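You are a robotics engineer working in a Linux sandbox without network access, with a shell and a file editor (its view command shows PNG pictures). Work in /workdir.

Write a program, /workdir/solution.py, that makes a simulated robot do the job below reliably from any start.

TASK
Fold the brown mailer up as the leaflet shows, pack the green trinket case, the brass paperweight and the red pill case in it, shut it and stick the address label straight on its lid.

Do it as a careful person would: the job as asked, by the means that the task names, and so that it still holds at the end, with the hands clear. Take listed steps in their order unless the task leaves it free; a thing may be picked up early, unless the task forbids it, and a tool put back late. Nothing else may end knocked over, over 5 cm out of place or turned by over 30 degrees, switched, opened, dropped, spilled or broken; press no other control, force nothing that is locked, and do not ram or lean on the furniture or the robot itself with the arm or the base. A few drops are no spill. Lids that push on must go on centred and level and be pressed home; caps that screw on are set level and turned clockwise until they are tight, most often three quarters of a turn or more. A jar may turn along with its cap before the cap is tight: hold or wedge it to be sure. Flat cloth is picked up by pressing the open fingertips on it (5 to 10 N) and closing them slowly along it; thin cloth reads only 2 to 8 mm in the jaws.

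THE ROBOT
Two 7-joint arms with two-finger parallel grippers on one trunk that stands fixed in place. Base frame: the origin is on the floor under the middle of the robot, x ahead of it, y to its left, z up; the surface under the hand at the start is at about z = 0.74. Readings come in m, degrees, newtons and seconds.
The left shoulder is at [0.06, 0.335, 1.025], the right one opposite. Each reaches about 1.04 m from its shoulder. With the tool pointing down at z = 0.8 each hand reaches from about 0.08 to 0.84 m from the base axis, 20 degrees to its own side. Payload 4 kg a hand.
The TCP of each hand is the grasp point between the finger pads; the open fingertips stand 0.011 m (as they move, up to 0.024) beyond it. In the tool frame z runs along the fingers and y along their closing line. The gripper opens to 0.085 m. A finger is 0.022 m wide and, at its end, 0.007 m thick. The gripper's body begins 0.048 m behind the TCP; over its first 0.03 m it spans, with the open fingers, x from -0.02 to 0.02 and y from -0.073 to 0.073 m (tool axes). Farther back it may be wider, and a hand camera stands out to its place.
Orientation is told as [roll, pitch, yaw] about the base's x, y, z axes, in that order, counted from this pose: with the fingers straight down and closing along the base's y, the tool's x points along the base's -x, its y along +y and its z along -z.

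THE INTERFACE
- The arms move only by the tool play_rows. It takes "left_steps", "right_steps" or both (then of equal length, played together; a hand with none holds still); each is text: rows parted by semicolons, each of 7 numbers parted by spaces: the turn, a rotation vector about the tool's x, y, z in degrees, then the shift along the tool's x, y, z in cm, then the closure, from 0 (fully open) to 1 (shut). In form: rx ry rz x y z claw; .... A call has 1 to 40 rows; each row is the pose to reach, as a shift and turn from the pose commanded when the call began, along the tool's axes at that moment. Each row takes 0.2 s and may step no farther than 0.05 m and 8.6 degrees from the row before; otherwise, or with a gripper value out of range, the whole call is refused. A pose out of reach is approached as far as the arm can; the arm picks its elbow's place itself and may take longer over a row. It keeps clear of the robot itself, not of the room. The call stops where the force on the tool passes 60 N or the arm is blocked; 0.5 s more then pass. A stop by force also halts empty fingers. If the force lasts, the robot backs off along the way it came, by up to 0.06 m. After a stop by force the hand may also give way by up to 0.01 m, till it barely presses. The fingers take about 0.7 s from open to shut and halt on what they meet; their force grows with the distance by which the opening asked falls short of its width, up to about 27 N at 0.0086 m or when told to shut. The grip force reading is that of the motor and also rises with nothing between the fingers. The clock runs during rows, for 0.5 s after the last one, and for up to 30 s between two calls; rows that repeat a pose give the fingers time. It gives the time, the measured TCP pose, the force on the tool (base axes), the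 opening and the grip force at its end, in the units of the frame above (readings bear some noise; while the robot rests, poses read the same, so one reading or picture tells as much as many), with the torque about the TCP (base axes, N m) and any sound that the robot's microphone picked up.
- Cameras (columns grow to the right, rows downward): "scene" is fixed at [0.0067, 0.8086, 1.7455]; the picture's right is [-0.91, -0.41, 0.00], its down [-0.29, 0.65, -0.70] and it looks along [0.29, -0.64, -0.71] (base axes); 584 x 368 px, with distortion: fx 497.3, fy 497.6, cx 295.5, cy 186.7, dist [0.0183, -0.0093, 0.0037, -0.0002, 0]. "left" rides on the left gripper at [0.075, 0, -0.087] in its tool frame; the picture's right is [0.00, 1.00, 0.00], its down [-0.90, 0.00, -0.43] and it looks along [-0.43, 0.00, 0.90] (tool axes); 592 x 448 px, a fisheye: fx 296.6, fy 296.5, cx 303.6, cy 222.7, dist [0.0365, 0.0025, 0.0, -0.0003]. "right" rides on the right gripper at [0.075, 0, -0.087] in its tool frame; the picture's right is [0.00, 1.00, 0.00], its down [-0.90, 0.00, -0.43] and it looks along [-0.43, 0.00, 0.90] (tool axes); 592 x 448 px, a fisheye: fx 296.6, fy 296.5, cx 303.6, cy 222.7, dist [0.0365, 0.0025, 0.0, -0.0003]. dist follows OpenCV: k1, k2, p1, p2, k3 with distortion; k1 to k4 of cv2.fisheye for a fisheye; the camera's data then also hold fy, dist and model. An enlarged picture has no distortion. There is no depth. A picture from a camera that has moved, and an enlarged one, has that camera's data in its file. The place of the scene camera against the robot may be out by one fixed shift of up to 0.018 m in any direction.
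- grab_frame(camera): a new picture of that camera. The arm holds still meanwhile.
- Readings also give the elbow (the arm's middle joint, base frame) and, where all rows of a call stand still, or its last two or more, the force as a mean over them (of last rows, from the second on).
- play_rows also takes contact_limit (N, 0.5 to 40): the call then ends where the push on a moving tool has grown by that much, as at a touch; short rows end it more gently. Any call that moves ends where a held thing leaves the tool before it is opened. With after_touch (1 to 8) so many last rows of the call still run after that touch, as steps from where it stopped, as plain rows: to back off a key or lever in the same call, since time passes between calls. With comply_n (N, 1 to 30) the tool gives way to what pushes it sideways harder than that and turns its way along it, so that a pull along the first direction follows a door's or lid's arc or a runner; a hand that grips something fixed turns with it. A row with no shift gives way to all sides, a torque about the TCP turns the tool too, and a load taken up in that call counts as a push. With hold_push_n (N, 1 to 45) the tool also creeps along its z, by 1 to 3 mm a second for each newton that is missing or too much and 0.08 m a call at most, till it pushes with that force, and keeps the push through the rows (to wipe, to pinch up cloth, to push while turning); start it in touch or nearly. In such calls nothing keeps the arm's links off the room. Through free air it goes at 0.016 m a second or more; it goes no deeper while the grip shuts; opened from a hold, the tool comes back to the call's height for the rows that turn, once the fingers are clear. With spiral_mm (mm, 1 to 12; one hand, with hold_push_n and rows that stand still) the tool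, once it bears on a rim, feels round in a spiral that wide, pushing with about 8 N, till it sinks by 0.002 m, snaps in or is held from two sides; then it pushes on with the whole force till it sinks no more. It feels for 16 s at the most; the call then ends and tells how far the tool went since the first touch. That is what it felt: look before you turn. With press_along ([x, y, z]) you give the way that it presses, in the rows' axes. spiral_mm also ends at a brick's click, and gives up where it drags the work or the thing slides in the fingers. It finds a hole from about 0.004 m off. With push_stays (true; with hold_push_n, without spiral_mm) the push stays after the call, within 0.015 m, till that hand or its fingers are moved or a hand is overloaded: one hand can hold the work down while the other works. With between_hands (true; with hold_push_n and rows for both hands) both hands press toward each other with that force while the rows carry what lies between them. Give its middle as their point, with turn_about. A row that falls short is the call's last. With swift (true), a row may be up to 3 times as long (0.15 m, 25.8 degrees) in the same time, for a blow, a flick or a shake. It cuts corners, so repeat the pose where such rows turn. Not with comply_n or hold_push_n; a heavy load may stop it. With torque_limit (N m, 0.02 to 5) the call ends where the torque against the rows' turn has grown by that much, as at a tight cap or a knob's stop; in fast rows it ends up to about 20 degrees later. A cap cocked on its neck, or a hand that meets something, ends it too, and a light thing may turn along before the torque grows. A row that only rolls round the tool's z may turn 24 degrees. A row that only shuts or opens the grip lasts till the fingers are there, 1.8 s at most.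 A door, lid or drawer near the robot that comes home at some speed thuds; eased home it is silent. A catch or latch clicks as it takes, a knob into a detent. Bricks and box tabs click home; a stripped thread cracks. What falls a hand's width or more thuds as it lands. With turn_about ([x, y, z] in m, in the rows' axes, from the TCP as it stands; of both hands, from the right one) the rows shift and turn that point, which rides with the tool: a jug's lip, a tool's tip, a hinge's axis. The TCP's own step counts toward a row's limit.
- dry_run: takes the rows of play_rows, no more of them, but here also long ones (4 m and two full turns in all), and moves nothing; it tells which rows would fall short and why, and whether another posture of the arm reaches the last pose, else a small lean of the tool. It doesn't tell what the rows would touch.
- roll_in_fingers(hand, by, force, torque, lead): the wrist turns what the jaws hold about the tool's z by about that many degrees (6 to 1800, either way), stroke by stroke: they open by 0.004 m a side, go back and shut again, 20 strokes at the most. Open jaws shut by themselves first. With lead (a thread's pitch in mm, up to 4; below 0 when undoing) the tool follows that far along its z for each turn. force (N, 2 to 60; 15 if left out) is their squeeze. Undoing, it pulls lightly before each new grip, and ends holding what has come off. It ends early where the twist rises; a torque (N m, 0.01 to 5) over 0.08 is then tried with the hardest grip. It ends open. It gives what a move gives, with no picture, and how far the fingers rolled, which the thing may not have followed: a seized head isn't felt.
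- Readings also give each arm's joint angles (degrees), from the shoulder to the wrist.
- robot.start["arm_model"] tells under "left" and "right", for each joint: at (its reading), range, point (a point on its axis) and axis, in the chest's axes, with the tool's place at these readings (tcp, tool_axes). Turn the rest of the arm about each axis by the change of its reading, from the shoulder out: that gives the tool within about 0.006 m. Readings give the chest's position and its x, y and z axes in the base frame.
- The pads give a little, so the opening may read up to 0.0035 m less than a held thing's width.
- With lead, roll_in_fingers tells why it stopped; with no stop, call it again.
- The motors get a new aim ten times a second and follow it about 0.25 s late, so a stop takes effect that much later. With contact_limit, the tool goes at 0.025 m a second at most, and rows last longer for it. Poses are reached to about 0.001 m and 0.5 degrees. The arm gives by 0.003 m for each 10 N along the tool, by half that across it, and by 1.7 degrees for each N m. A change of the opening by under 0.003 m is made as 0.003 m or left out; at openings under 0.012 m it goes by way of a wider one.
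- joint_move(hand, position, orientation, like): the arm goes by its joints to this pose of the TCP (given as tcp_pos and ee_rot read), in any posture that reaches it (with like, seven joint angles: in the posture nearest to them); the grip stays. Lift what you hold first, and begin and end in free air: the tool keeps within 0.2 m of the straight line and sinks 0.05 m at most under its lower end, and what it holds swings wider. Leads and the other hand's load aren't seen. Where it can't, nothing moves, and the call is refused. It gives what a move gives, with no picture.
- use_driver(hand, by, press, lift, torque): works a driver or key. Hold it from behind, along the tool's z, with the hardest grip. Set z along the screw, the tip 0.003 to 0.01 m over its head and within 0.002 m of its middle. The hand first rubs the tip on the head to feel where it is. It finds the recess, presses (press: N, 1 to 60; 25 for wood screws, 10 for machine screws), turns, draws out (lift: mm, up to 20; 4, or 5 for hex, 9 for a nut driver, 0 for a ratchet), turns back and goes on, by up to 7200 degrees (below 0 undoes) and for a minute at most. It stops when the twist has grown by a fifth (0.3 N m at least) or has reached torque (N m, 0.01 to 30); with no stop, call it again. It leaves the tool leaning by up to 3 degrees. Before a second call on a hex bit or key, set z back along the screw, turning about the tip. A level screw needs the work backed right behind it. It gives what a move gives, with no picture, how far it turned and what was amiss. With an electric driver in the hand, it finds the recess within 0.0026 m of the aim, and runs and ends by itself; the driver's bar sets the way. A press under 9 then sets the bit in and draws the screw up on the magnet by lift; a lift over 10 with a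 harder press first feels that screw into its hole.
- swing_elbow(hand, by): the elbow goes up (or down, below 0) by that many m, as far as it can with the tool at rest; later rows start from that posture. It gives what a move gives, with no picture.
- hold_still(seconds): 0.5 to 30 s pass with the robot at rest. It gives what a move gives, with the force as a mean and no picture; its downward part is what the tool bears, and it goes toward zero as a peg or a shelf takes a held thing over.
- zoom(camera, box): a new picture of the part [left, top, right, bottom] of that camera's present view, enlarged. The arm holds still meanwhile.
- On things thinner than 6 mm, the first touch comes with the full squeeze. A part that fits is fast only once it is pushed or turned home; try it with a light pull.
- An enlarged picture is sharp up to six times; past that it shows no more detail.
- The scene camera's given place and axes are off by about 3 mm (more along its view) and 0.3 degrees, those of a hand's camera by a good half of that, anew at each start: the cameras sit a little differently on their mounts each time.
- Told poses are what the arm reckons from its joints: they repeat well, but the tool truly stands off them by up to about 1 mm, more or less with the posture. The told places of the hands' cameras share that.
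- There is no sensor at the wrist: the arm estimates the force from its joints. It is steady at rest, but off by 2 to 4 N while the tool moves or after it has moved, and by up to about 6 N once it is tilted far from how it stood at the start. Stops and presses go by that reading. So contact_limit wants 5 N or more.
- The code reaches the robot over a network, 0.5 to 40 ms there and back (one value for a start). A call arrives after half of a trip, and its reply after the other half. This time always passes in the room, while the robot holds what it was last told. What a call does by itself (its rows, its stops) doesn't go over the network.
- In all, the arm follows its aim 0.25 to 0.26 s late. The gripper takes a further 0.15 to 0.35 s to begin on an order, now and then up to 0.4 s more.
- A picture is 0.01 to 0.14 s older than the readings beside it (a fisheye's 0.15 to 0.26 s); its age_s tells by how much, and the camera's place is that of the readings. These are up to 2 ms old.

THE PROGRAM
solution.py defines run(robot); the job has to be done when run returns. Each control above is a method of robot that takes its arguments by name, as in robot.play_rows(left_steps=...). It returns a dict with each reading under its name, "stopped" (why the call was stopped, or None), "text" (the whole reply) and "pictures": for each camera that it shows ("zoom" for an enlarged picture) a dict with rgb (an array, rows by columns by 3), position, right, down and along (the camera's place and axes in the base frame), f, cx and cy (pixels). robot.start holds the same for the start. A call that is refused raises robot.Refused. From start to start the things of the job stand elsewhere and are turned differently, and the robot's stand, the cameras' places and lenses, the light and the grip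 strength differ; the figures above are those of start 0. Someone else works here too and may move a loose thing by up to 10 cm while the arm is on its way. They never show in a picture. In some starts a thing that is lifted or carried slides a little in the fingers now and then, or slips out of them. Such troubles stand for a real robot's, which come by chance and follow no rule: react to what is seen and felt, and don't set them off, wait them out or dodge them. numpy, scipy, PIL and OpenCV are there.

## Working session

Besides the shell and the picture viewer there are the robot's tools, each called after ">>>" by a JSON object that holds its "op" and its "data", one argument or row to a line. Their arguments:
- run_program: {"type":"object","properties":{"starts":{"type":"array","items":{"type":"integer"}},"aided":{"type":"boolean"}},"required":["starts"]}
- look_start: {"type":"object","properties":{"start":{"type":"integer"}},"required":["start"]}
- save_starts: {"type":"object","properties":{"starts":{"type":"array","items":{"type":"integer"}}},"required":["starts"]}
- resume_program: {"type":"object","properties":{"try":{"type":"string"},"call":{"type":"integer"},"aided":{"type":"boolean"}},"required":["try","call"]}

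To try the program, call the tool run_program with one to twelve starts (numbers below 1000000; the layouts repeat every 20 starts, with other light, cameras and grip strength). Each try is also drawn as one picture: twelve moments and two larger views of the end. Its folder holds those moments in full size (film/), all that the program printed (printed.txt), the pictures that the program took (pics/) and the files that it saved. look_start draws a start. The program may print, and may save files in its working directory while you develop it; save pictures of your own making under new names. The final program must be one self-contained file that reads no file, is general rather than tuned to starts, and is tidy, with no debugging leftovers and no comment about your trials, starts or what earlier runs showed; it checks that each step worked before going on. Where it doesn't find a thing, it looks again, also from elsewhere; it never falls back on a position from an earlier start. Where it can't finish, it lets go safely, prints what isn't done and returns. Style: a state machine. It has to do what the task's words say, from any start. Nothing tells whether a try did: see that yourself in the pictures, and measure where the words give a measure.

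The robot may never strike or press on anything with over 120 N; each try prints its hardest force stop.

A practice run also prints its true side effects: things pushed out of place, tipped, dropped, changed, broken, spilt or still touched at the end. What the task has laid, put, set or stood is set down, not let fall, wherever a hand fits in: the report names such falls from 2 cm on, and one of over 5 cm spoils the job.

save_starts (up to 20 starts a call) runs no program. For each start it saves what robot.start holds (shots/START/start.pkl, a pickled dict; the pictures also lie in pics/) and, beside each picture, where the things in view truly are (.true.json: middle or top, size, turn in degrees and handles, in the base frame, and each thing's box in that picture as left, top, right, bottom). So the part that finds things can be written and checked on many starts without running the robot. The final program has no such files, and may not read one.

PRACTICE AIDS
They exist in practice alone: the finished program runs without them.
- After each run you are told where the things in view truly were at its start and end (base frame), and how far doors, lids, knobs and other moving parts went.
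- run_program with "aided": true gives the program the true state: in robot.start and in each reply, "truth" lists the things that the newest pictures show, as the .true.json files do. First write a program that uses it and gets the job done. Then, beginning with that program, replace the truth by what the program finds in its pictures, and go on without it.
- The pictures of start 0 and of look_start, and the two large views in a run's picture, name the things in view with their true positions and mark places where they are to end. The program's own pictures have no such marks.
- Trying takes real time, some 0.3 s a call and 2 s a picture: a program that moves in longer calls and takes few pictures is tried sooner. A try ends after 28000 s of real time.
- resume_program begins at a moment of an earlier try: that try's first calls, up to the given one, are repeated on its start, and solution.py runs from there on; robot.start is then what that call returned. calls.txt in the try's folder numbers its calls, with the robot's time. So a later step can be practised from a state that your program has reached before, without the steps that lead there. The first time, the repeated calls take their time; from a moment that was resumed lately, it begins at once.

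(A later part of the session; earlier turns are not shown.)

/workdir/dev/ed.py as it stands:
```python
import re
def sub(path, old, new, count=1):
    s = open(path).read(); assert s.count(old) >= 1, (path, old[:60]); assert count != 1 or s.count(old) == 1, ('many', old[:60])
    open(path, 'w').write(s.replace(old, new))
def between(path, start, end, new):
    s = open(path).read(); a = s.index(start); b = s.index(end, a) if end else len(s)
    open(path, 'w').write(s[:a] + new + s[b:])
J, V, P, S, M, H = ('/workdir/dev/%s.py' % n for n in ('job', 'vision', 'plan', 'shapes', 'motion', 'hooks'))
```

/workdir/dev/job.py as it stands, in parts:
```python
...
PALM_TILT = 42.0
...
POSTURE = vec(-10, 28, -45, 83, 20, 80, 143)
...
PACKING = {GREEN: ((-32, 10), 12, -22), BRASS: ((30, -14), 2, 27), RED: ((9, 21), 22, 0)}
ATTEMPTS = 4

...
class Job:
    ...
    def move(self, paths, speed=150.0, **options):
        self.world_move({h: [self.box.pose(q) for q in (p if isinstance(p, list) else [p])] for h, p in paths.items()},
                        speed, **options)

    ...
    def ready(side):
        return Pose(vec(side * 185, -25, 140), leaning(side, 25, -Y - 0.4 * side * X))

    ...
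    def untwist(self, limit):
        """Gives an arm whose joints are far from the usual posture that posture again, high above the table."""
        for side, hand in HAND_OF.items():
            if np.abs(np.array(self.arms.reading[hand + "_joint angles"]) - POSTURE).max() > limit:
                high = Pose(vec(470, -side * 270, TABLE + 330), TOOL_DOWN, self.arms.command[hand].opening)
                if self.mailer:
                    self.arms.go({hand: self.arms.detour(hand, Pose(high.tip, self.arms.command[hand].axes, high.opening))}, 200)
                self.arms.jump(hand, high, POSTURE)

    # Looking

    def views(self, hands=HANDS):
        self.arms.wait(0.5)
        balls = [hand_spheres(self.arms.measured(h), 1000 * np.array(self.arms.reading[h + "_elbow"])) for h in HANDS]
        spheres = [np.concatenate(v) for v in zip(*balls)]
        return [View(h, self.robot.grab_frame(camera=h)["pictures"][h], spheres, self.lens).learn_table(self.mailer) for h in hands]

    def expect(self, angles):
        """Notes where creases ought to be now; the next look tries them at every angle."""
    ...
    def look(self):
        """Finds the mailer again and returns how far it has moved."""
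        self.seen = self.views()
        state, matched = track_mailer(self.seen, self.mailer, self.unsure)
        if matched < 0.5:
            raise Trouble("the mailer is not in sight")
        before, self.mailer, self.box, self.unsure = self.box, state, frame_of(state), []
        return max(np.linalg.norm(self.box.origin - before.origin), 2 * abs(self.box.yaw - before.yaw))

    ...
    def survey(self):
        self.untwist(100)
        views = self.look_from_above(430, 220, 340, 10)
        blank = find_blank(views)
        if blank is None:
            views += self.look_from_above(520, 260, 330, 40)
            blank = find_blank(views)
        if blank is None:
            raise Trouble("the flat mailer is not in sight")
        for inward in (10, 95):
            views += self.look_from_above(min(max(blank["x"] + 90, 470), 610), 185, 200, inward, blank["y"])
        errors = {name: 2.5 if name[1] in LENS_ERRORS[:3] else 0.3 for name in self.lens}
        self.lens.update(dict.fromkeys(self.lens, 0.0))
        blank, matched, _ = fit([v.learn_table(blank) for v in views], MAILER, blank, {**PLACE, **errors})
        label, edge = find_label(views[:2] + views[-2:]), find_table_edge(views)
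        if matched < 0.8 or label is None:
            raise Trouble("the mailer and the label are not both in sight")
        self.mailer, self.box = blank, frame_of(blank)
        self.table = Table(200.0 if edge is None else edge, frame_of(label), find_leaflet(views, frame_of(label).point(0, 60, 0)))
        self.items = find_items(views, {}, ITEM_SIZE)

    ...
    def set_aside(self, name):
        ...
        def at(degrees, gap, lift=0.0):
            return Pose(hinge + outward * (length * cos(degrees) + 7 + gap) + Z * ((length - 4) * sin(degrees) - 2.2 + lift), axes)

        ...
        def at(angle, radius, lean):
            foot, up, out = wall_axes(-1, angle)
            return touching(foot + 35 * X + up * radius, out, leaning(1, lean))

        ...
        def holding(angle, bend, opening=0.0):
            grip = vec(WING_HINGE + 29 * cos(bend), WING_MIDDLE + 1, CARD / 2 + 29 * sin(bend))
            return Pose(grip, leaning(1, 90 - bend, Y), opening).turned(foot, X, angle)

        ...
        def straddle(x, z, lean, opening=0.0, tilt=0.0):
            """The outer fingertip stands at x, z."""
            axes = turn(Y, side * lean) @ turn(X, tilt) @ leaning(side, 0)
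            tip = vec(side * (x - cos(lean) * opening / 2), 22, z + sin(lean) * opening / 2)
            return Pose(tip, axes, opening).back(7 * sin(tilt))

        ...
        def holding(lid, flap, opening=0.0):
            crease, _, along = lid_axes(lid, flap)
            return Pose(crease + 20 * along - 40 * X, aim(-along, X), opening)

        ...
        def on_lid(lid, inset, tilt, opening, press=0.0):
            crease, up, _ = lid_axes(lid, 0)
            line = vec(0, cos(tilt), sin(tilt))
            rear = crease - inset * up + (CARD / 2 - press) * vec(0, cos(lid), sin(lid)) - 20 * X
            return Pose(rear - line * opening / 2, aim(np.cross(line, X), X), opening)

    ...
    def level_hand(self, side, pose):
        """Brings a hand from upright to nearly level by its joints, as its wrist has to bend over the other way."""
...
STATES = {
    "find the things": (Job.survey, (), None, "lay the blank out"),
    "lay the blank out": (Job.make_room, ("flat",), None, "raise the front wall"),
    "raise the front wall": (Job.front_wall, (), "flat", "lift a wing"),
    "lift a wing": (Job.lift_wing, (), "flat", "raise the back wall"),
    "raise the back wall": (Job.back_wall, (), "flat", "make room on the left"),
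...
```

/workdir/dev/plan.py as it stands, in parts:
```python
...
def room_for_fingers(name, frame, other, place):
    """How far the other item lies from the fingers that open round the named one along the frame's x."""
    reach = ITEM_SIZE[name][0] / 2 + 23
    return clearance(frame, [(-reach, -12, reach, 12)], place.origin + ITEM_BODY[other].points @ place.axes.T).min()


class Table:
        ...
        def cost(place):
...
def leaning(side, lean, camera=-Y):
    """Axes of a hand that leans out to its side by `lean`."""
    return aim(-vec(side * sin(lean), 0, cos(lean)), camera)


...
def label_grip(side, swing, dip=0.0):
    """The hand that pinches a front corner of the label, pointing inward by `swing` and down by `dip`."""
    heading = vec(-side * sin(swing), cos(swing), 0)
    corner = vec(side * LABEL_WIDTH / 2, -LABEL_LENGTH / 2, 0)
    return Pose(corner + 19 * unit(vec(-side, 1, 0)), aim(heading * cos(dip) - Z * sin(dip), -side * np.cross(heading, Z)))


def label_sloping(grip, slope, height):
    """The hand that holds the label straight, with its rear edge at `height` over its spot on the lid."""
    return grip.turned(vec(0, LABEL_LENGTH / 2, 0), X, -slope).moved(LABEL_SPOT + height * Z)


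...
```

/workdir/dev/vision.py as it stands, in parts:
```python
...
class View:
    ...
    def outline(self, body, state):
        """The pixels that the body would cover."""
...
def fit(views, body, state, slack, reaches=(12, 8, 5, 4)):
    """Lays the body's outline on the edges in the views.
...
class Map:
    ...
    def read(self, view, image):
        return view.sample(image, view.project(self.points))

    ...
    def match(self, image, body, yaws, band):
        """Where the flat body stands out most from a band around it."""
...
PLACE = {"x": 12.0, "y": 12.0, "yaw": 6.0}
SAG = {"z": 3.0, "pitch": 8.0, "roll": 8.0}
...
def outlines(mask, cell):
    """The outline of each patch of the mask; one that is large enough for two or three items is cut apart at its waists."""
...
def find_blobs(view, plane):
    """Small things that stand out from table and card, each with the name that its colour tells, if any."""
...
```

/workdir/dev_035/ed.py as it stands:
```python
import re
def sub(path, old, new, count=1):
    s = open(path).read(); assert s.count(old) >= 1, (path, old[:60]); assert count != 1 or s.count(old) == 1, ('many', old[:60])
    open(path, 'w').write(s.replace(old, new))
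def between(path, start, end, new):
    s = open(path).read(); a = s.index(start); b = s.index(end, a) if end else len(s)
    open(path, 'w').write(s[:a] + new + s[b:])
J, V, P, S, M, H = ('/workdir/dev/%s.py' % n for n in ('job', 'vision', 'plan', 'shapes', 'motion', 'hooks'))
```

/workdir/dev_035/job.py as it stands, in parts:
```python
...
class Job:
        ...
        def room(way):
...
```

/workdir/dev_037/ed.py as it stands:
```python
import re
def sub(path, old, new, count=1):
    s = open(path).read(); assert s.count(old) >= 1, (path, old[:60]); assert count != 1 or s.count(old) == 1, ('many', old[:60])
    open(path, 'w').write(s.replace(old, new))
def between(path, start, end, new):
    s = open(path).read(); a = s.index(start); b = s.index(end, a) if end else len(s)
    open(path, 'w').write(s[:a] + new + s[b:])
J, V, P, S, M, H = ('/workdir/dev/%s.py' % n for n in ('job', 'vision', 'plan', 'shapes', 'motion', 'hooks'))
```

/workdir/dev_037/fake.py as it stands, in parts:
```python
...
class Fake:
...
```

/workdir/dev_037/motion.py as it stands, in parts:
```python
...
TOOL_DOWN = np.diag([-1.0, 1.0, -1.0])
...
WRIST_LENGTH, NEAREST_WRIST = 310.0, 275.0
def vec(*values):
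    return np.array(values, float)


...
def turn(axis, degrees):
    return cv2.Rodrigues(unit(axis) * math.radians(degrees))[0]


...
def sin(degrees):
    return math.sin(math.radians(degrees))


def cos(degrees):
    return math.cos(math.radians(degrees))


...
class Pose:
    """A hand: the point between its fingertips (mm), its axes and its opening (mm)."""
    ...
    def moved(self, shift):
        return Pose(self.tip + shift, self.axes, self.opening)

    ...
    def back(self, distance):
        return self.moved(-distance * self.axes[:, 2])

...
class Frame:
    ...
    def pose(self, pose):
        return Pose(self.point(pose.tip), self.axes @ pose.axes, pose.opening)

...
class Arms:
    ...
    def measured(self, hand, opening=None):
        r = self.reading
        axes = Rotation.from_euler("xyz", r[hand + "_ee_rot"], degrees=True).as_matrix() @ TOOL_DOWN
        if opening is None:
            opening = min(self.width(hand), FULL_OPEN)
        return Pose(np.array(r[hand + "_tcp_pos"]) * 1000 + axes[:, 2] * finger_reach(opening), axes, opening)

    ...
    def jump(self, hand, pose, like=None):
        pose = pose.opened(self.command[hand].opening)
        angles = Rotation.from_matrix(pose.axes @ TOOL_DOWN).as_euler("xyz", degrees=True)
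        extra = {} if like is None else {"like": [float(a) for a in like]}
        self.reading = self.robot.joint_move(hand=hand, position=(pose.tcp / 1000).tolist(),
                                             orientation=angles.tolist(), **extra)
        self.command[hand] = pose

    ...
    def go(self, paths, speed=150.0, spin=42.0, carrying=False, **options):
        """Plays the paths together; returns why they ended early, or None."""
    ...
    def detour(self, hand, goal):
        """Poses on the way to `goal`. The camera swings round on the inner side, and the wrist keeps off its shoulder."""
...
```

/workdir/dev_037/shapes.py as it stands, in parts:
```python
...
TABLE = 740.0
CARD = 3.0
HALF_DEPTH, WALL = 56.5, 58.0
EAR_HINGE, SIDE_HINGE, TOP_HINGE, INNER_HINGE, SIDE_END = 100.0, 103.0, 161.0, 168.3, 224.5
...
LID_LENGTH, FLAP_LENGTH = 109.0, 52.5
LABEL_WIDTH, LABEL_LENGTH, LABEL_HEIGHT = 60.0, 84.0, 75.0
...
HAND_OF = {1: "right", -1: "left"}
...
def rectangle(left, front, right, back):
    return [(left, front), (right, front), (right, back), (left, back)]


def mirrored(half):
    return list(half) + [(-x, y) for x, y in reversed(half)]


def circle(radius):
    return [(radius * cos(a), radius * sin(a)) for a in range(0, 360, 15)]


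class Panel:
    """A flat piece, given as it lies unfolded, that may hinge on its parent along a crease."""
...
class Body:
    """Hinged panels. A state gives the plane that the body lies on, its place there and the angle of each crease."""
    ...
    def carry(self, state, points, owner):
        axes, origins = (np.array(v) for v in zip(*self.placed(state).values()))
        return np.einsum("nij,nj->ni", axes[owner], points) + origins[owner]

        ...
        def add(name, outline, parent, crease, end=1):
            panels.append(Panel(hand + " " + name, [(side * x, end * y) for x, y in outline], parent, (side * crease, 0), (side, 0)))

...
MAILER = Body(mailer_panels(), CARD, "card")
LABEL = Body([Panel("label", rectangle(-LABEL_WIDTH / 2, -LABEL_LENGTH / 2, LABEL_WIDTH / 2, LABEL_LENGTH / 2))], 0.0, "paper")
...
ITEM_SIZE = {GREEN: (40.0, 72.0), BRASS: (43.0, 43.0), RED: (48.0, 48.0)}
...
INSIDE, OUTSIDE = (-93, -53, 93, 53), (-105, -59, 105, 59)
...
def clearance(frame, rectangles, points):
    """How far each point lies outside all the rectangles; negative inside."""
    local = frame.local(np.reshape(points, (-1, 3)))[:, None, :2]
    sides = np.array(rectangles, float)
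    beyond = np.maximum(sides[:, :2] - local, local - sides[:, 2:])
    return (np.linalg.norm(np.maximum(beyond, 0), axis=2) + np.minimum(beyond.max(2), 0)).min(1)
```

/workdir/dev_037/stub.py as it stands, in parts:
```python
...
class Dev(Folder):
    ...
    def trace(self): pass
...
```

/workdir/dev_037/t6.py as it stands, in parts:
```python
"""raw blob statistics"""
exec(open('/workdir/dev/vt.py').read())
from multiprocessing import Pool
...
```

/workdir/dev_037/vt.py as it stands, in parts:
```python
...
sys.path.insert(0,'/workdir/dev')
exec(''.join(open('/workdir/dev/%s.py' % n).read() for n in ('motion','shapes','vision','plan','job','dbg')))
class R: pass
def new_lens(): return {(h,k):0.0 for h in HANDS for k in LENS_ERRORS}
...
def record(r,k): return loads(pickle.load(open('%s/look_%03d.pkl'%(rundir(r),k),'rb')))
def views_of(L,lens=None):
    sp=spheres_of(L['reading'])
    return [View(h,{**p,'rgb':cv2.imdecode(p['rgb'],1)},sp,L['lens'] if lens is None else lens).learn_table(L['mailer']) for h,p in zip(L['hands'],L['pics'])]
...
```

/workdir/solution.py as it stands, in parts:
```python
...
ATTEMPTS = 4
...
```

```bash
cd /workdir; for d in runs/038_start{64,63,75,67,62,61,69}; do n=$(grep -o '^18take_l #[0-9]*' $d/log.txt | head -1 | cut -d# -f2); echo $d $(grep -h '^18take\|^19stick' $d/log.txt | cut -c1-110 | tr '\n' ' '); awk -v n=$n '$1>n && $1<=n+16 && $2!="hold"' $d/trace.txt | sed 's/ F\[[^]]*\]//g; s/ w[0-9.]*//g' | sed -n '2p;3p;5p;9p' ; done
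```

```text
runs/038_start64 18take_l #431 t680: held -2,1,0.7 19stick_ #444 t705: way (1, 50) held 0,3,0.3 F 0 0 F 12 0 F 11 1
433 join t691 l[464 132 974] q-48,33,-78,119,22,24,124 r[ 494 -149  963] q-58,64,-72,136,32,-18,112
434 play t695 l[415 401 985] q-57,30,-68,99,27,76,126 r[324 300 922] q24,72,-54,117,14,-60,138
440 play t701 l[415 401 985] q-57,30,-68,99,27,76,126 r[331 339 820] q28,85,-49,104,25,-59,136
runs/038_start63 18take_l #448 t727: held -1,1,-0.7 19stick_ #461 t752: way (1, 50) held 2,3,-0.4 F 0 -1 F 11 -1 F 11 -2
450 join t738 l[469 152 973] q-52,36,-81,119,27,27,123 r[ 491 -129  963] q-54,61,-69,137,33,-22,108
451 play t742 l[510 294 985] q-30,40,-63,84,33,82,126 r[449 206 924] q-5,76,-66,106,48,-15,121
457 play t748 l[510 294 985] q-30,39,-63,84,33,82,126 r[450 245 824] q2,88,-60,98,53,-20,124
runs/038_start75 18take_l #430 t675: held 1,-4,2.4 19stick_ #443 t700: way (-1, 70) held -2,4,0.4 F 0 -1 F 0 13 F 1 12
432 join t684 l[484 320 983] q-90,78,-76,137,76,-11,105 r[ 499 -303  974] q-68,55,-89,106,32,51,144
433 play t689 l[485 320 923] q-88,82,-64,136,78,-17,115 r[537 240 984] q30,55,-56,55,54,63,130
439 play t695 l[514 295 820] q-81,99,-55,128,77,-18,130 r[537 240 985] q30,55,-56,55,54,63,130
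runs/038_start67 18take_l #398 t658: held 1,-0,-5.4 19stick_ #411 t683: way (-1, 70) held -1,3,0.1 F 2 3 F 1 14 F 2 12
400 join t668 l[549 258 982] q-70,71,-68,136,40,-30,134 r[ 495 -301  974] q-69,54,-89,107,30,50,145
401 play t672 l[529 258 922] q-69,80,-59,138,47,-35,140 r[580 185 985] q23,53,-56,59,53,62,128
407 play t679 l[560 231 820] q-62,95,-51,128,53,-38,147 r[580 185 985] q23,53,-56,58,53,62,128
runs/038_start62 18take_l #443 t713: held -0,1,1.4 19stick_ #456 t742: way (-1, 40) held -1,1,1.6 F 1 0 F 0 15 F 0 15
445 join t726 l[276 462 982] q-95,43,-5,126,136,-87,80 r[ 484 -321  975] q-72,54,-90,108,30,52,146
446 play t731 l[276 462 922] q-94,53,-4,125,136,-81,86 r[334 359 984] q48,54,-55,56,53,63,129
452 play t738 l[305 435 821] q-92,71,-7,124,130,-68,97 r[334 359 984] q48,54,-55,56,53,62,129
runs/038_start61 18take_l #416 t681: held -0,3,1.3 19stick_ #429 t708: way (-1, 50) held 1,1,2.2 F 0 0 F 0 15 F -1 15
418 join t694 l[399 374 983] q-76,43,-17,132,116,-73,80 r[ 491 -301  974] q-70,53,-88,108,30,48,144
419 play t697 l[399 373 923] q-75,55,-16,131,115,-68,89 r[445 271 984] q34,51,-56,64,52,60,126
425 play t704 l[423 343 820] q-71,74,-17,127,108,-60,104 r[445 271 985] q34,51,-56,64,52,59,126
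runs/038_start69 18take_l #386 t600: held -1,4,1.0 19stick_ #399 t628: way (-1, 40) held -0,2,1.2 F -2 0 F -4 15 F -1 15
388 join t613 l[571 388 982] q-37,48,8,106,97,-92,65 r[ 484 -321  974] q-69,69,-105,108,50,64,127
389 play t617 l[571 388 922] q-38,56,8,106,96,-90,72 r[580 254 984] q31,64,-72,41,70,74,133
395 play t623 l[596 356 820] q-35,70,5,100,91,-87,80 r[580 254 984] q31,64,-72,41,70,74,133
```

```bash
cd /workdir; cat > /tmp/e.py <<'E'
exec(open('/workdir/dev/ed.py').read())
sub(J, 'ATTEMPTS = 4', 'ATTEMPTS = 6')
E
python3 /tmp/e.py; cat dev/{motion,shapes,vision,plan,job,main}.py > /tmp/final.py; python3 -m pyflakes /tmp/final.py 2>&1 | head; python3 - <<'E'
import ast,re
src=open('/tmp/final.py').read(); t=ast.parse(src)
names=set()
for n in ast.walk(t):
    if isinstance(n,(ast.FunctionDef,ast.ClassDef)): names.add(n.name)
    if isinstance(n,ast.Name) and isinstance(n.ctx,ast.Store): names.add(n.id)
    if isinstance(n,ast.Attribute) and isinstance(n.ctx,ast.Store): names.add(n.attr)
print([n for n in names if len(re.findall(r'\b%s\b'%n,src))<2])
for f in ast.walk(t):
    if isinstance(f,ast.FunctionDef):
        st={n.id for n in ast.walk(f) if isinstance(n,ast.Name) and isinstance(n.ctx,ast.Store)}|{a.arg for a in f.args.args}
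        ld={n.id for n in ast.walk(f) if isinstance(n,ast.Name) and isinstance(n.ctx,ast.Load)}
        if st-ld-{'_'}: print(f.name,st-ld-{'_'})
L=src.split('\n'); print(len(L),[sum(len(l)>w for l in L) for w in (120,125,130,135,140)])
for i,l in enumerate(L):
    if len(l)>132: print(i+1,len(l),l.strip()[:70])
E
```

```text
python3.13: No module named pyflakes
[]
1801 [60, 38, 19, 8, 5]
321 133 panels.append(Panel(hand + " " + name, [(side * x, end * y) for x, y i
468 147 grid = edge[:, None, None] + normal[:, None, None] * steps[:, None, No
600 143 gap = normal * (0.6 * step * view.focal[0] / np.linalg.norm(MAILER.car
866 146 tip = vec(grip.tip[0], LABEL_LENGTH / 2 - flat - radius * sin(slope) -
871 133 """The hand's slope at the first touch and when the label is laid; the
1014 133 self.world_travel({hand: Pose(vec(x, middle - side * spread, TABLE + h
1260 137 self.move({hand: [at(angle * k, -np.interp(k, (0, 1), bites) - more) f
1289 136 self.move({"right": [at(137, 49, 20), at(110, 46, 20), at(75, 46, 20),
1385 137 self.lift_edge(hand, vec(side * (INNER_HINGE - 2), 0, 0), side * X, SI
1472 152 self.move({"right": [free.moved(22 * Z)] + [behind.moved(22 * Z)] * 3 
1495 135 point = vec(0, HALF_DEPTH, WALL) + turn(X, lean) @ (hinge + along * ra
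1568 147 self.move({"left": [on_lid(*step) for step in ((15, 18, 0, 78), (30, 1
```

```bash
cd /workdir; cp -r dev /tmp/dev_pre; cat > /tmp/wrap.py <<'E'
import ast,io,tokenize,sys
W=120
def wrap_once(src):
    lines=src.split('\n'); stack=[]; cands={}
    toks=list(tokenize.generate_tokens(io.StringIO(src).readline))
    for i,t in enumerate(toks):
        if t.type==tokenize.OP and t.string in '([{': stack.append(t.end)
        elif t.type==tokenize.OP and t.string in ')]}': stack.pop()
        r=t.start[0]
        if len(lines[r-1])>W and stack:
            col=stack[-1][1]
            if t.string==',' and t.type==tokenize.OP and toks[i+1].start[0]==r and toks[i+1].type!=tokenize.NL: cands.setdefault(r,[]).append((len(stack),1,t.end[1],col))
            elif t.string in ('for','if','+','and','or') and lines[r-1][t.start[1]-1]==' ' and lines[r-1][:t.start[1]].strip(): cands.setdefault(r,[]).append((len(stack),0 if t.string=='for' else 2,t.start[1]-1,col))
    for r,c in sorted(cands.items()):
        l=lines[r-1]
        c=[x for x in c if x[2]<=W and x[3]+len(l[x[2]:].lstrip())<=W]
        if not c: continue
        d,k,p,col=min(c,key=lambda x:(x[0],x[1],-x[2]))
        lines[r-1:r]=[l[:p].rstrip(),' '*col+l[p:].lstrip()]
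        return '\n'.join(lines)
for n in ('motion','shapes','vision','plan','job','main'):
    p='/workdir/dev/%s.py'%n; s=o=open(p).read()
    while True:
        t=wrap_once(s)
        if t is None: break
        s=t
    assert ast.dump(ast.parse(s))==ast.dump(ast.parse(o))
    open(p,'w').write(s)
    for i,l in enumerate(s.split('\n')):
        if len(l)>W: print(n,i+1,len(l),l.strip())
E
python3 /tmp/wrap.py; for n in motion shapes vision plan job main; do diff /tmp/dev_pre/$n.py dev/$n.py | grep '^>' | cut -c3-; done
```

```text
motion 105 124 """The pose whose camera is turned by `inward` from its own shoulder toward the other arm; the wrist allows 0 to 300."""
motion 209 122 """Poses on the way to `goal`. The camera swings round on the inner side, and the wrist keeps off its shoulder."""
shapes 3 123 # The mailer's own frame (mm): origin under the middle of its floor, x along the front wall to the right, y toward the lid.
vision 121 147 grid = edge[:, None, None] + normal[:, None, None] * steps[:, None, None] + (normal[:, ::-1] * (1, -1))[:, None, None] * vec(-2, 0, 2)[:, None]
vision 255 143 gap = normal * (0.6 * step * view.focal[0] / np.linalg.norm(MAILER.carry(state, points, owner) - view.told_place, axis=1))[:, None]
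vision 325 124 """The outline of each patch of the mask; one that is large enough for two or three items is cut apart at its waists."""
plan 79 122 """The way round to take an item with the right hand: a frame whose x is the closing line, and the hand's tilt."""
plan 128 133 """The hand's slope at the first touch and when the label is laid; the more it is swung, the nearer its knuckle is to the lid."""
job 643 122 """The right hand lays two fingertips on the right wall's top, just clear of the lid, while the left one works."""
job 725 126 """Which hand takes the label, at what swing and dip, so that it clears the box and its wrist has room all the way."""
                    self.command[h] = self.measured(h, left_over[h][0].opening
                                                    if left_over[h] else self.command[h].opening)
                frames[p.name] = axes @ sag @ turn(Z, state["yaw"]), origin + axes @ vec(state["x"], state["y"],
                                                                                         state.get("z", 0))
        Panel("front wall", mirrored([(EAR_HINGE, -HALF_DEPTH), (EAR_HINGE, -rim)] + notch), "floor", (0, -HALF_DEPTH),
              (0, -1)),
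            panels.append(Panel(hand + " " + name, [(side * x, end * y) for x, y in outline], parent,
                                (side * crease, 0), (side, 0)))
        add("wall top", [(TOP_HINGE, -58), (INNER_HINGE, -54), (INNER_HINGE, 54), (TOP_HINGE, 58)],
            hand + " outer wall", TOP_HINGE)
        add("inner wall", [(INNER_HINGE, -54), (SIDE_END, -51), (SIDE_END, 51), (INNER_HINGE, 54)], hand + " wall top",
            INNER_HINGE)
LABEL = Body([Panel("label", rectangle(-LABEL_WIDTH / 2, -LABEL_LENGTH / 2, LABEL_WIDTH / 2, LABEL_LENGTH / 2))], 0.0,
             "paper")
ITEM_BODY = {name: Body([Panel(name, circle(w / 2) if w == l else rectangle(-w / 2, -l / 2, w / 2, l / 2))], 0.0,
                        "item")
    balls = [(0, 0, -78, 40), (0, 0, -130, 48), (-44, 0, -102, 30), (80, 0, -97, 32), (58, -22, -160, 38),
             (58, 22, -160, 38)]
        balls += [(0, s * (half + 16), tip - 47, 20), (0, s * (half / 2 + 36), -55, 23),
                  (0, s * (half / 3 + 42), -76, 25)]
        return self.middle + self.focal * rays[..., :2] * (angle * np.polyval(self.distortion,
                                                                              angle ** 2) / across)[..., None]
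        free = self.open if mailer is None else self.open & (1 - cv2.dilate(self.outline(MAILER, mailer),
                                                                            np.ones((9, 9))))
            _, score, _, cell = cv2.minMaxLoc(cv2.matchTemplate(padded, inner / inner.sum() - outer / outer.sum(),
                                                                cv2.TM_CCORR))
        covered = sum(cv2.sumElems(cv2.bitwise_and(g, g, mask=v.outline(MAILER, trial)))[0]
                      for v, g in zip(views, gains))
        points.append(plane.points[np.isin(parts,
                                           [i for i in range(1, count) if sizes[i, 4] * plane.cell ** 2 > 5000])])
    blobs = [(np.linalg.norm(place.origin - v.told_place), name, place) for v in views
             for name, place in find_blobs(v, plane)]
    "left side": ([(-228, -60, 228, 60), (-153, -115, 153, 115)], [(-368, -95, 300, 85), (-290, -240, 290, 175)],
                  (515, -90)),
    return [Frame(start.origin + k * (goal.origin - start.origin), start.yaw + k * turned)
            for k in np.linspace(0, 1, count)]
            return (0.5 * abs(x - best_x) + 5 * max(0, best_x - 25 - x) + 0.3 * abs(y - best_y)
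                    + 5 * max(0, reach - 690)
        places = [Frame((x, y, TABLE), yaw) for yaw in (-94, -87, -80) for y in range(-280, 41, 10)
                  for x in range(400, 561, 10)]
            if cost(place) < np.inf and all(clearance(f, area, foot).min() >= had - 3
                                            for f in between(start, place, 8)):
                cost = 0.2 * abs(inward - 25) + 3 * max(0, -inward) + abs(tilt - tilts[0]) + 3 * max(0, 275 - wrist,
                                                                                                     wrist - 715)
    return Pose(corner + 19 * unit(vec(-side, 1, 0)),
                aim(heading * cos(dip) - Z * sin(dip), -side * np.cross(heading, Z)))
    tip = vec(grip.tip[0], LABEL_LENGTH / 2 - flat - radius * sin(slope) - pinched * cos(slope),
              radius * (1 - cos(slope)) + pinched * sin(slope))
    return vec(0, HALF_DEPTH + 2, WALL + CARD / 2) + LID_LENGTH * along, along, vec(0, -sin(lid + flap),
                                                                                    cos(lid + flap))
            self.arms.go({hand: self.arms.detour(hand, pose.moved(max(0.0, TABLE
                                                                      + 270 - pose.tip[2]) * Z - 20 * side * Y))}, 160)
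                    self.arms.go({hand: self.arms.detour(hand, Pose(high.tip, self.arms.command[hand].axes,
                                                                    high.opening))}, 200)
        return [View(h, self.robot.grab_frame(camera=h)["pictures"][h], spheres, self.lens).learn_table(self.mailer)
                for h in hands]
        self.world_travel({hand: Pose(vec(x, middle - side * spread, TABLE + height),
                                      turn(Z, -side * inward) @ TOOL_DOWN, FULL_OPEN)
        self.table = Table(200.0 if edge is None else edge, frame_of(label),
                           find_leaflet(views, frame_of(label).point(0, 60, 0)))
        found = {n: p
                 for n, p in found.items() if n not in self.packed and clearance(self.box, [INSIDE], p.origin)[0] > 0}
        spots = [self.lost[name].origin + shift
                 for shift in (vec(25, 0, 130), vec(60, -70, 210))] if name in self.lost else []
        for spot in spots + [vec(x, y, TABLE + 300)
                             for x, y in ((500, -400), (620, -250), (430, -520), (560, -560), (430, -250))]:
            return {hand: Pose(vec(side * (163.5 + gap), side * (65 + gap), height),
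                               turn(X, 3 * side - 3) @ aim(-Z, -side * X))
            return Pose(hinge + outward * (length * cos(degrees) + 7 + gap)
                        + Z * ((length - 4) * sin(degrees) - 2.2 + lift), axes)
        self.move({hand: [at(angle * k, -np.interp(k, (0, 1), bites) - more)
                          for k in np.linspace(0 if more > 1 else 1 / 6, 1, 6)]}, 100)
        self.move({"right": [at(137, 49, 20), at(110, 46, 20), at(75, 46, 20), Pose(vec(150, -110, 110), upright),
                             self.ready(1)]}, 160)
                   "left": [Pose(vec(-165, 20, 120), leaning(-1, 35, Z - Y)),
                            Pose(vec(-150, 50, 140), leaning(-1, 25, Z))]}, 110)
        self.move({"right": [holding(120, -12), holding(104, -6), holding(90, -3), free, free, free.back(45),
                             free.back(75)],
        self.move({hand: [Pose(behind.tip + vec(side * 50, 0, 35), leaning(side, 40, -Y - 0.3 * side * X)), behind]},
                  160)
            self.lift_edge(hand, vec(side * (INNER_HINGE - 2), 0, 0), side * X, SIDE_END - INNER_HINGE + 2,
                           leaning(side, 0), (5, 1), 78)
        self.move({hand: [straddle(242, 30, 12), straddle(236, 5, 25), straddle(205, 7, 36), straddle(190, 11, 50)]},
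                  90)
        self.move({hand: [straddle(105, 41, 34, 25, 12), straddle(104.5, 39, 20, 22, 26),
                          straddle(105, 30, 4, 18, PALM_TILT),
            self.move({"right": [free.moved(22 * Z)] + [behind.moved(22 * Z)] * 3
                       + [behind, behind.moved((np.sign(push) * 6 + push) * X), behind]}, 90)
            point = vec(0, HALF_DEPTH,
                        WALL) + turn(X, lean) @ (hinge + along * radius - Y * 9 * cos(angle) - vec(0, HALF_DEPTH, WALL))
        self.move({"left": [on_lid(*step) for step in ((15, 18, 0, 78), (30, 17, 0, 76), (45, 15, 0, 72),
                                                       (49, 14, 0, 55)) if step[0] > lean]}, 90)
            return room - 0.4 * abs(swing - 45) - dip - 5 * (side > 0) - 3 * max(0,
                                                                                 15 - (np.hypot(*gaps) - radii).min())
        return max([(side, swing, dip) for side in HAND_OF for swing in (30, 40, 50, 60, 70) for dip in (8, 14, 20)],
                   key=merit)
        label, matched, _ = fit([v for v in views if v.hand != HAND_OF[side]], LABEL, guess, {**PLACE, **SAG},
                                (20, 12, 6, 4, 4))
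        self.level_hand(side, waiting.moved(60 * Z)
                        if side < 0 else self.box.pose(label_sloping(label_grip(side, swing), 30, 120)))
```

```bash
cd /workdir; cat > /tmp/e.py <<'E'
exec(open('/workdir/dev/ed.py').read())
import re
def rx(path, first, new, lines):
    """replace `lines` lines starting with the line that contains `first`"""
    L=open(path).read().split('\n'); i=[k for k,l in enumerate(L) if first in l]; assert len(i)==1,(first,i)
    ind=re.match(' *',L[i[0]]).group()
    L[i[0]:i[0]+lines]=[ind+l if l else '' for l in new.split('\n')]
    open(path,'w').write('\n'.join(L))
rx(M,'"""The pose whose camera is turned by','"""The pose whose camera is turned by `inward` (0 to 300 degrees) from its own shoulder toward the other arm."""',1)
rx(M,'"""Poses on the way to `goal`','"""Poses on the way to `goal`: the camera swings round on the inner side, the wrist keeps off its shoulder."""',1)
rx(M,'self.command[h] = self.measured(h, left_over','self.command[h] = self.measured(h, (left_over[h] or [self.command[h]])[0].opening)',2)
rx(S,"# The mailer's own frame","# The mailer's own frame (mm): origin under the middle of its floor, x to the right, y toward the lid.",1)
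rx(S,'frames[p.name] = axes @ sag','''place = vec(state["x"], state["y"], state.get("z", 0))
frames[p.name] = axes @ sag @ turn(Z, state["yaw"]), origin + axes @ place''',2)
rx(S,'Panel("front wall", mirrored','''Panel("front wall", mirrored([(EAR_HINGE, -HALF_DEPTH), (EAR_HINGE, -rim)] + notch),
      "floor", (0, -HALF_DEPTH), (0, -1)),''',2)
rx(S,'panels.append(Panel(hand + " " + name','''corners = [(side * x, end * y) for x, y in outline]
panels.append(Panel(hand + " " + name, corners, parent, (side * crease, 0), (side, 0)))''',2)
rx(S,'add("inner wall"','''add("inner wall", [(INNER_HINGE, -54), (SIDE_END, -51), (SIDE_END, 51), (INNER_HINGE, 54)],
    hand + " wall top", INNER_HINGE)''',2)
rx(S,'LABEL = Body(','LABEL = Body([Panel("label", centred(LABEL_WIDTH, LABEL_LENGTH))], 0.0, "paper")',2)
rx(S,'ITEM_BODY = {','''ITEM_BODY = {name: Body([Panel(name, circle(width / 2) if width == length else centred(width, length))], 0.0, "item")
             for name, (width, length) in ITEM_SIZE.items()}''',3)
sub(S,'def mirrored(half):','''def centred(width, length):
    return rectangle(-width / 2, -length / 2, width / 2, length / 2)


def mirrored(half):''')
rx(V,'balls = [(0, 0, -78, 40)','''balls = [(0, 0, -78, 40), (0, 0, -130, 48), (-44, 0, -102, 30),
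         (80, 0, -97, 32), (58, -22, -160, 38), (58, 22, -160, 38)]''',2)
rx(V,'return self.middle + self.focal * rays','''bent = angle * np.polyval(self.distortion, angle ** 2)
return self.middle + self.focal * rays[..., :2] * (bent / across)[..., None]''',2)
rx(V,'free = self.open if mailer is None','''free = self.open
if mailer is not None:
    free = free & (1 - cv2.dilate(self.outline(MAILER, mailer), np.ones((9, 9))))''',2)
rx(V,'_, score, _, cell = cv2.minMaxLoc','''template = inner / inner.sum() - outer / outer.sum()
_, score, _, cell = cv2.minMaxLoc(cv2.matchTemplate(padded, template, cv2.TM_CCORR))''',2)
rx(V,'points.append(plane.points[np.isin(parts','''large = [i for i in range(1, count) if sizes[i, cv2.CC_STAT_AREA] * plane.cell ** 2 > 5000]
points.append(plane.points[np.isin(parts, large)])''',2)
rx(V,'blobs = [(np.linalg.norm(place.origin','''blobs = [(np.linalg.norm(place.origin - view.told_place), name, place)
         for view in views for name, place in find_blobs(view, plane)]''',2)
rx(V,'grid = edge[:, None, None]','''beside = (normal[:, ::-1] * (1, -1))[:, None, None] * vec(-2, 0, 2)[:, None]
grid = edge[:, None, None] + normal[:, None, None] * steps[:, None, None] + beside''',1)
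rx(V,'gap = normal * (0.6 * step','''distance = np.linalg.norm(MAILER.carry(state, points, owner) - view.told_place, axis=1)
gap = normal * (0.6 * step * view.focal[0] / distance)[:, None]''',1)
rx(V,'"""The outline of each patch of the mask','"""The outline of each patch of the mask; a patch as large as two or three items is cut apart at its waists."""',1)
rx(P,'"""The way round to take an item','"""How the right hand takes an item: a frame whose x is the closing line, and the hand\'s tilt."""',1)
rx(P,'"""The hand\'s slope at the first touch','"""The hand\'s slope at the first touch and with the label laid; more swing brings its knuckle nearer the lid."""',1)
rx(P,'"left side": (','''"left side": ([(-228, -60, 228, 60), (-153, -115, 153, 115)],
              [(-368, -95, 300, 85), (-290, -240, 290, 175)], (515, -90)),''',2)
rx(P,'return (0.5 * abs(x - best_x)','''return (0.5 * abs(x - best_x) + 5 * max(0, best_x - 25 - x)
        + 0.3 * abs(y - best_y) + 5 * max(0, reach - 690)''',2)
rx(P,'places = [Frame((x, y, TABLE), yaw) for yaw','''places = [Frame((x, y, TABLE), yaw)
          for yaw in (-94, -87, -80) for y in range(-280, 41, 10) for x in range(400, 561, 10)]''',2)
rx(P,'if cost(place) < np.inf and all(','''on_the_way = between(start, place, 8)
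if cost(place) < np.inf and all(clearance(f, area, foot).min() >= had - 3 for f in on_the_way):''',2)
rx(P,'cost = 0.2 * abs(inward - 25)','''cost = 0.2 * abs(inward - 25) + 3 * max(0, -inward) + abs(tilt - tilts[0])
cost += 3 * max(0, NEAREST_WRIST - wrist, wrist - 715)''',2)
rx(P,'return vec(0, HALF_DEPTH + 2, WALL + CARD / 2)','''crease = vec(0, HALF_DEPTH + 2, WALL + CARD / 2) + LID_LENGTH * along
return crease, along, vec(0, -sin(lid + flap), cos(lid + flap))''',2)
rx(J,'self.arms.go({hand: self.arms.detour(hand, pose.moved(max(0.0, TABLE','''high = pose.moved(max(0.0, TABLE + 270 - pose.tip[2]) * Z - 20 * side * Y)
self.arms.go({hand: self.arms.detour(hand, high)}, 160)''',2)
between(J,'                high = Pose(vec(470, -side * 270','\n    # Looking','''                high, pose = vec(470, -side * 270, TABLE + 330), self.arms.command[hand]
                if self.mailer:
                    self.arms.go({hand: self.arms.detour(hand, Pose(high, pose.axes, pose.opening))}, 200)
                self.arms.jump(hand, Pose(high, TOOL_DOWN), POSTURE)
''')
rx(J,'found = {n: p\x00' if False else 'found = {n: p','''found = {n: p for n, p in found.items()
         if n not in self.packed and clearance(self.box, [INSIDE], p.origin)[0] > 0}''',2)
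rx(J,'spots = [self.lost[name].origin + shift','''spots = [vec(x, y, TABLE + 300) for x, y in ((500, -400), (620, -250), (430, -520), (560, -560), (430, -250))]
if name in self.lost:
    spots = [self.lost[name].origin + shift for shift in (vec(25, 0, 130), vec(60, -70, 210))] + spots
for spot in spots:''',4)
rx(J,'return Pose(hinge + outward * (length','''out, up = length * cos(degrees) + 7 + gap, (length - 4) * sin(degrees) - 2.2 + lift
return Pose(hinge + outward * out + Z * up, axes)''',2)
rx(J,'self.move({hand: [at(angle * k, -np.interp','''shares = np.linspace(0 if more > 1 else 1 / 6, 1, 6)
self.move({hand: [at(angle * k, -np.interp(k, (0, 1), bites) - more) for k in shares]}, 100)''',2)
rx(J,'self.move({"right": [at(137, 49, 20), at(110, 46, 20)','''self.move({"right": [at(137, 49, 20), at(110, 46, 20), at(75, 46, 20),
                     Pose(vec(150, -110, 110), upright), self.ready(1)]}, 160)''',2)
rx(J,'self.move({"right": [holding(120, -12)','''easing = [holding(120, -12), holding(104, -6), holding(90, -3)]
self.move({"right": easing + [free, free, free.back(45), free.back(75)],''',2)
rx(J,'self.move({hand: [Pose(behind.tip + vec(side * 50','''outside = Pose(behind.tip + vec(side * 50, 0, 35), leaning(side, 40, -Y - 0.3 * side * X))
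self.move({hand: [outside, behind]}, 160)''',2)
rx(J,'self.move({hand: [straddle(242, 30, 12)','''self.move({hand: [straddle(242, 30, 12), straddle(236, 5, 25),
                  straddle(205, 7, 36), straddle(190, 11, 50)]}, 90)''',2)
rx(J,'self.move({hand: [straddle(105, 41, 34','''self.move({hand: [straddle(105, 41, 34, 25, 12), straddle(104.5, 39, 20, 22, 26),
                  straddle(105, 30, 4, 18, PALM_TILT), straddle(105.5, 20, 0, 14, PALM_TILT)]}, 40)''',3)
rx(J,'self.move({"right": [free.moved(22 * Z)] + [behind','''pushed = behind.moved((np.sign(push) * 6 + push) * X)
self.move({"right": [free.moved(22 * Z), *[behind.moved(22 * Z)] * 3, behind, pushed, behind]}, 90)''',2)
rx(J,'point = vec(0, HALF_DEPTH,','''rim = vec(0, HALF_DEPTH, WALL)
point = rim + turn(X, lean) @ (hinge + along * radius - Y * 9 * cos(angle) - rim)''',2)
rx(J,'self.move({"left": [on_lid(*step) for step in','''lowering = (15, 18, 0, 78), (30, 17, 0, 76), (45, 15, 0, 72), (49, 14, 0, 55)
self.move({"left": [on_lid(*step) for step in lowering if step[0] > lean]}, 90)''',2)
rx(J,'return room - 0.4 * abs(swing - 45)','''crowding = max(0, 15 - (np.hypot(*gaps) - radii).min())
return room - 0.4 * abs(swing - 45) - dip - 5 * (side > 0) - 3 * crowding''',2)
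rx(J,'return max([(side, swing, dip) for','''ways = [(side, swing, dip) for side in HAND_OF for swing in (30, 40, 50, 60, 70) for dip in (8, 14, 20)]
return max(ways, key=merit)''',2)
rx(J,'label, matched, _ = fit([v for v in views if v.hand','''views = [v for v in views if v.hand != HAND_OF[side]]
label, matched, _ = fit(views, LABEL, guess, {**PLACE, **SAG}, (20, 12, 6, 4, 4))''',2)
rx(J,'self.level_hand(side, waiting.moved(60 * Z)','''over_lid = self.box.pose(label_sloping(label_grip(side, swing), 30, 120))
self.level_hand(side, waiting.moved(60 * Z) if hand == "left" else over_lid)''',2)
rx(J,'"""The right hand lays two fingertips','"""The right hand lays two fingertips on the right wall\'s top, clear of the lid, while the left one works."""',1)
rx(J,'"""Which hand takes the label','"""Which hand takes the label, at what swing and dip, so that it clears the box and its wrist has room."""',1)
s=open(M).read()
open(M,'w').write('''"""Folds the brown mailer, packs three things in it, shuts it and sticks the address label on its lid.

The hands' cameras fit a hinged model of the mailer to their pictures before and after each step. The steps are the
states of `STATES`; one that fails is tried again after the hands have withdrawn and looked anew. Lengths are in mm,
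angles in degrees, and `side` is 1 for the robot's right and -1 for its left.
"""
'''+s)
E
python3 /tmp/e.py; awk 'length>120 {print FILENAME, FNR}' dev/{motion,shapes,vision,plan,job,main}.py
# equivalence check
cat > /tmp/eq.py <<'E'
import sys,pickle,numpy as np,importlib.util,os
sys.path.insert(0,'/workdir/dev')
from fake import Fake
out=[]
for tag,d in (('a','/tmp/dev_pre'),('b','/workdir/dev')):
    src=''.join(open('%s/%s.py'%(d,n)).read() for n in ('motion','shapes','vision','plan','job','dbg','hooks'))+'\nFAULTS={}\nRESUME=None\nLAST_STEP=99\nGUIDE=0\n'
    res=[]
    for n in map(int,sys.argv[1:]):
        g={}; exec(src,g); f=Fake(n); f.check=lambda e,f=f: f.trace.append(np.concatenate([np.r_[c[0],c[1].ravel(),c[2]] for c in f.cmd.values()])); g['FAKE']=f; g['run'](f); res.append(np.array(f.trace))
    g={}; exec(src,g); exec(open('/workdir/dev/vt.py').read().split("'dbg')))\n")[1].replace('class R','import glob\nclass R'),g)
    for k in (1,3,12,20,30,45,60):
        L=g['record']('038_63',k); V=g['views_of'](L)
        if L['mailer'] and len(V)==2: s,m=g['track_mailer'](V,{**L['mailer'],'x':L['mailer']['x']+40},L['unsure']); res.append(np.array([m]+([v for v in s.values() if isinstance(v,float)] if s else [])))
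        if k<4: res+=[g['find_leaflet'](V,np.zeros(3)),np.array([p.origin for p in g['find_items'](V,{},g['ITEM_SIZE']).values()]),np.array([g['find_blank'](V)['x']])]
    out.append(res)
print([ (a.shape==b.shape and float(np.abs(a-b).max(initial=0))) for a,b in zip(*out)])
E
python3 /tmp/eq.py 3 7
```

```text
[0.0, 0.0, 0.0, 0.0, 0.0, 0.0, 0.0, 0.0, 0.0, 0.0, 0.0, 0.0]
```

```bash
cd /workdir
cp -r dev dev_039; cat dev/{motion,shapes,vision,plan,job,main}.py > solution.py; python3 -c "
import solution; print(len(solution.STATES))"; rm -rf __pycache__
```

```text
22
```

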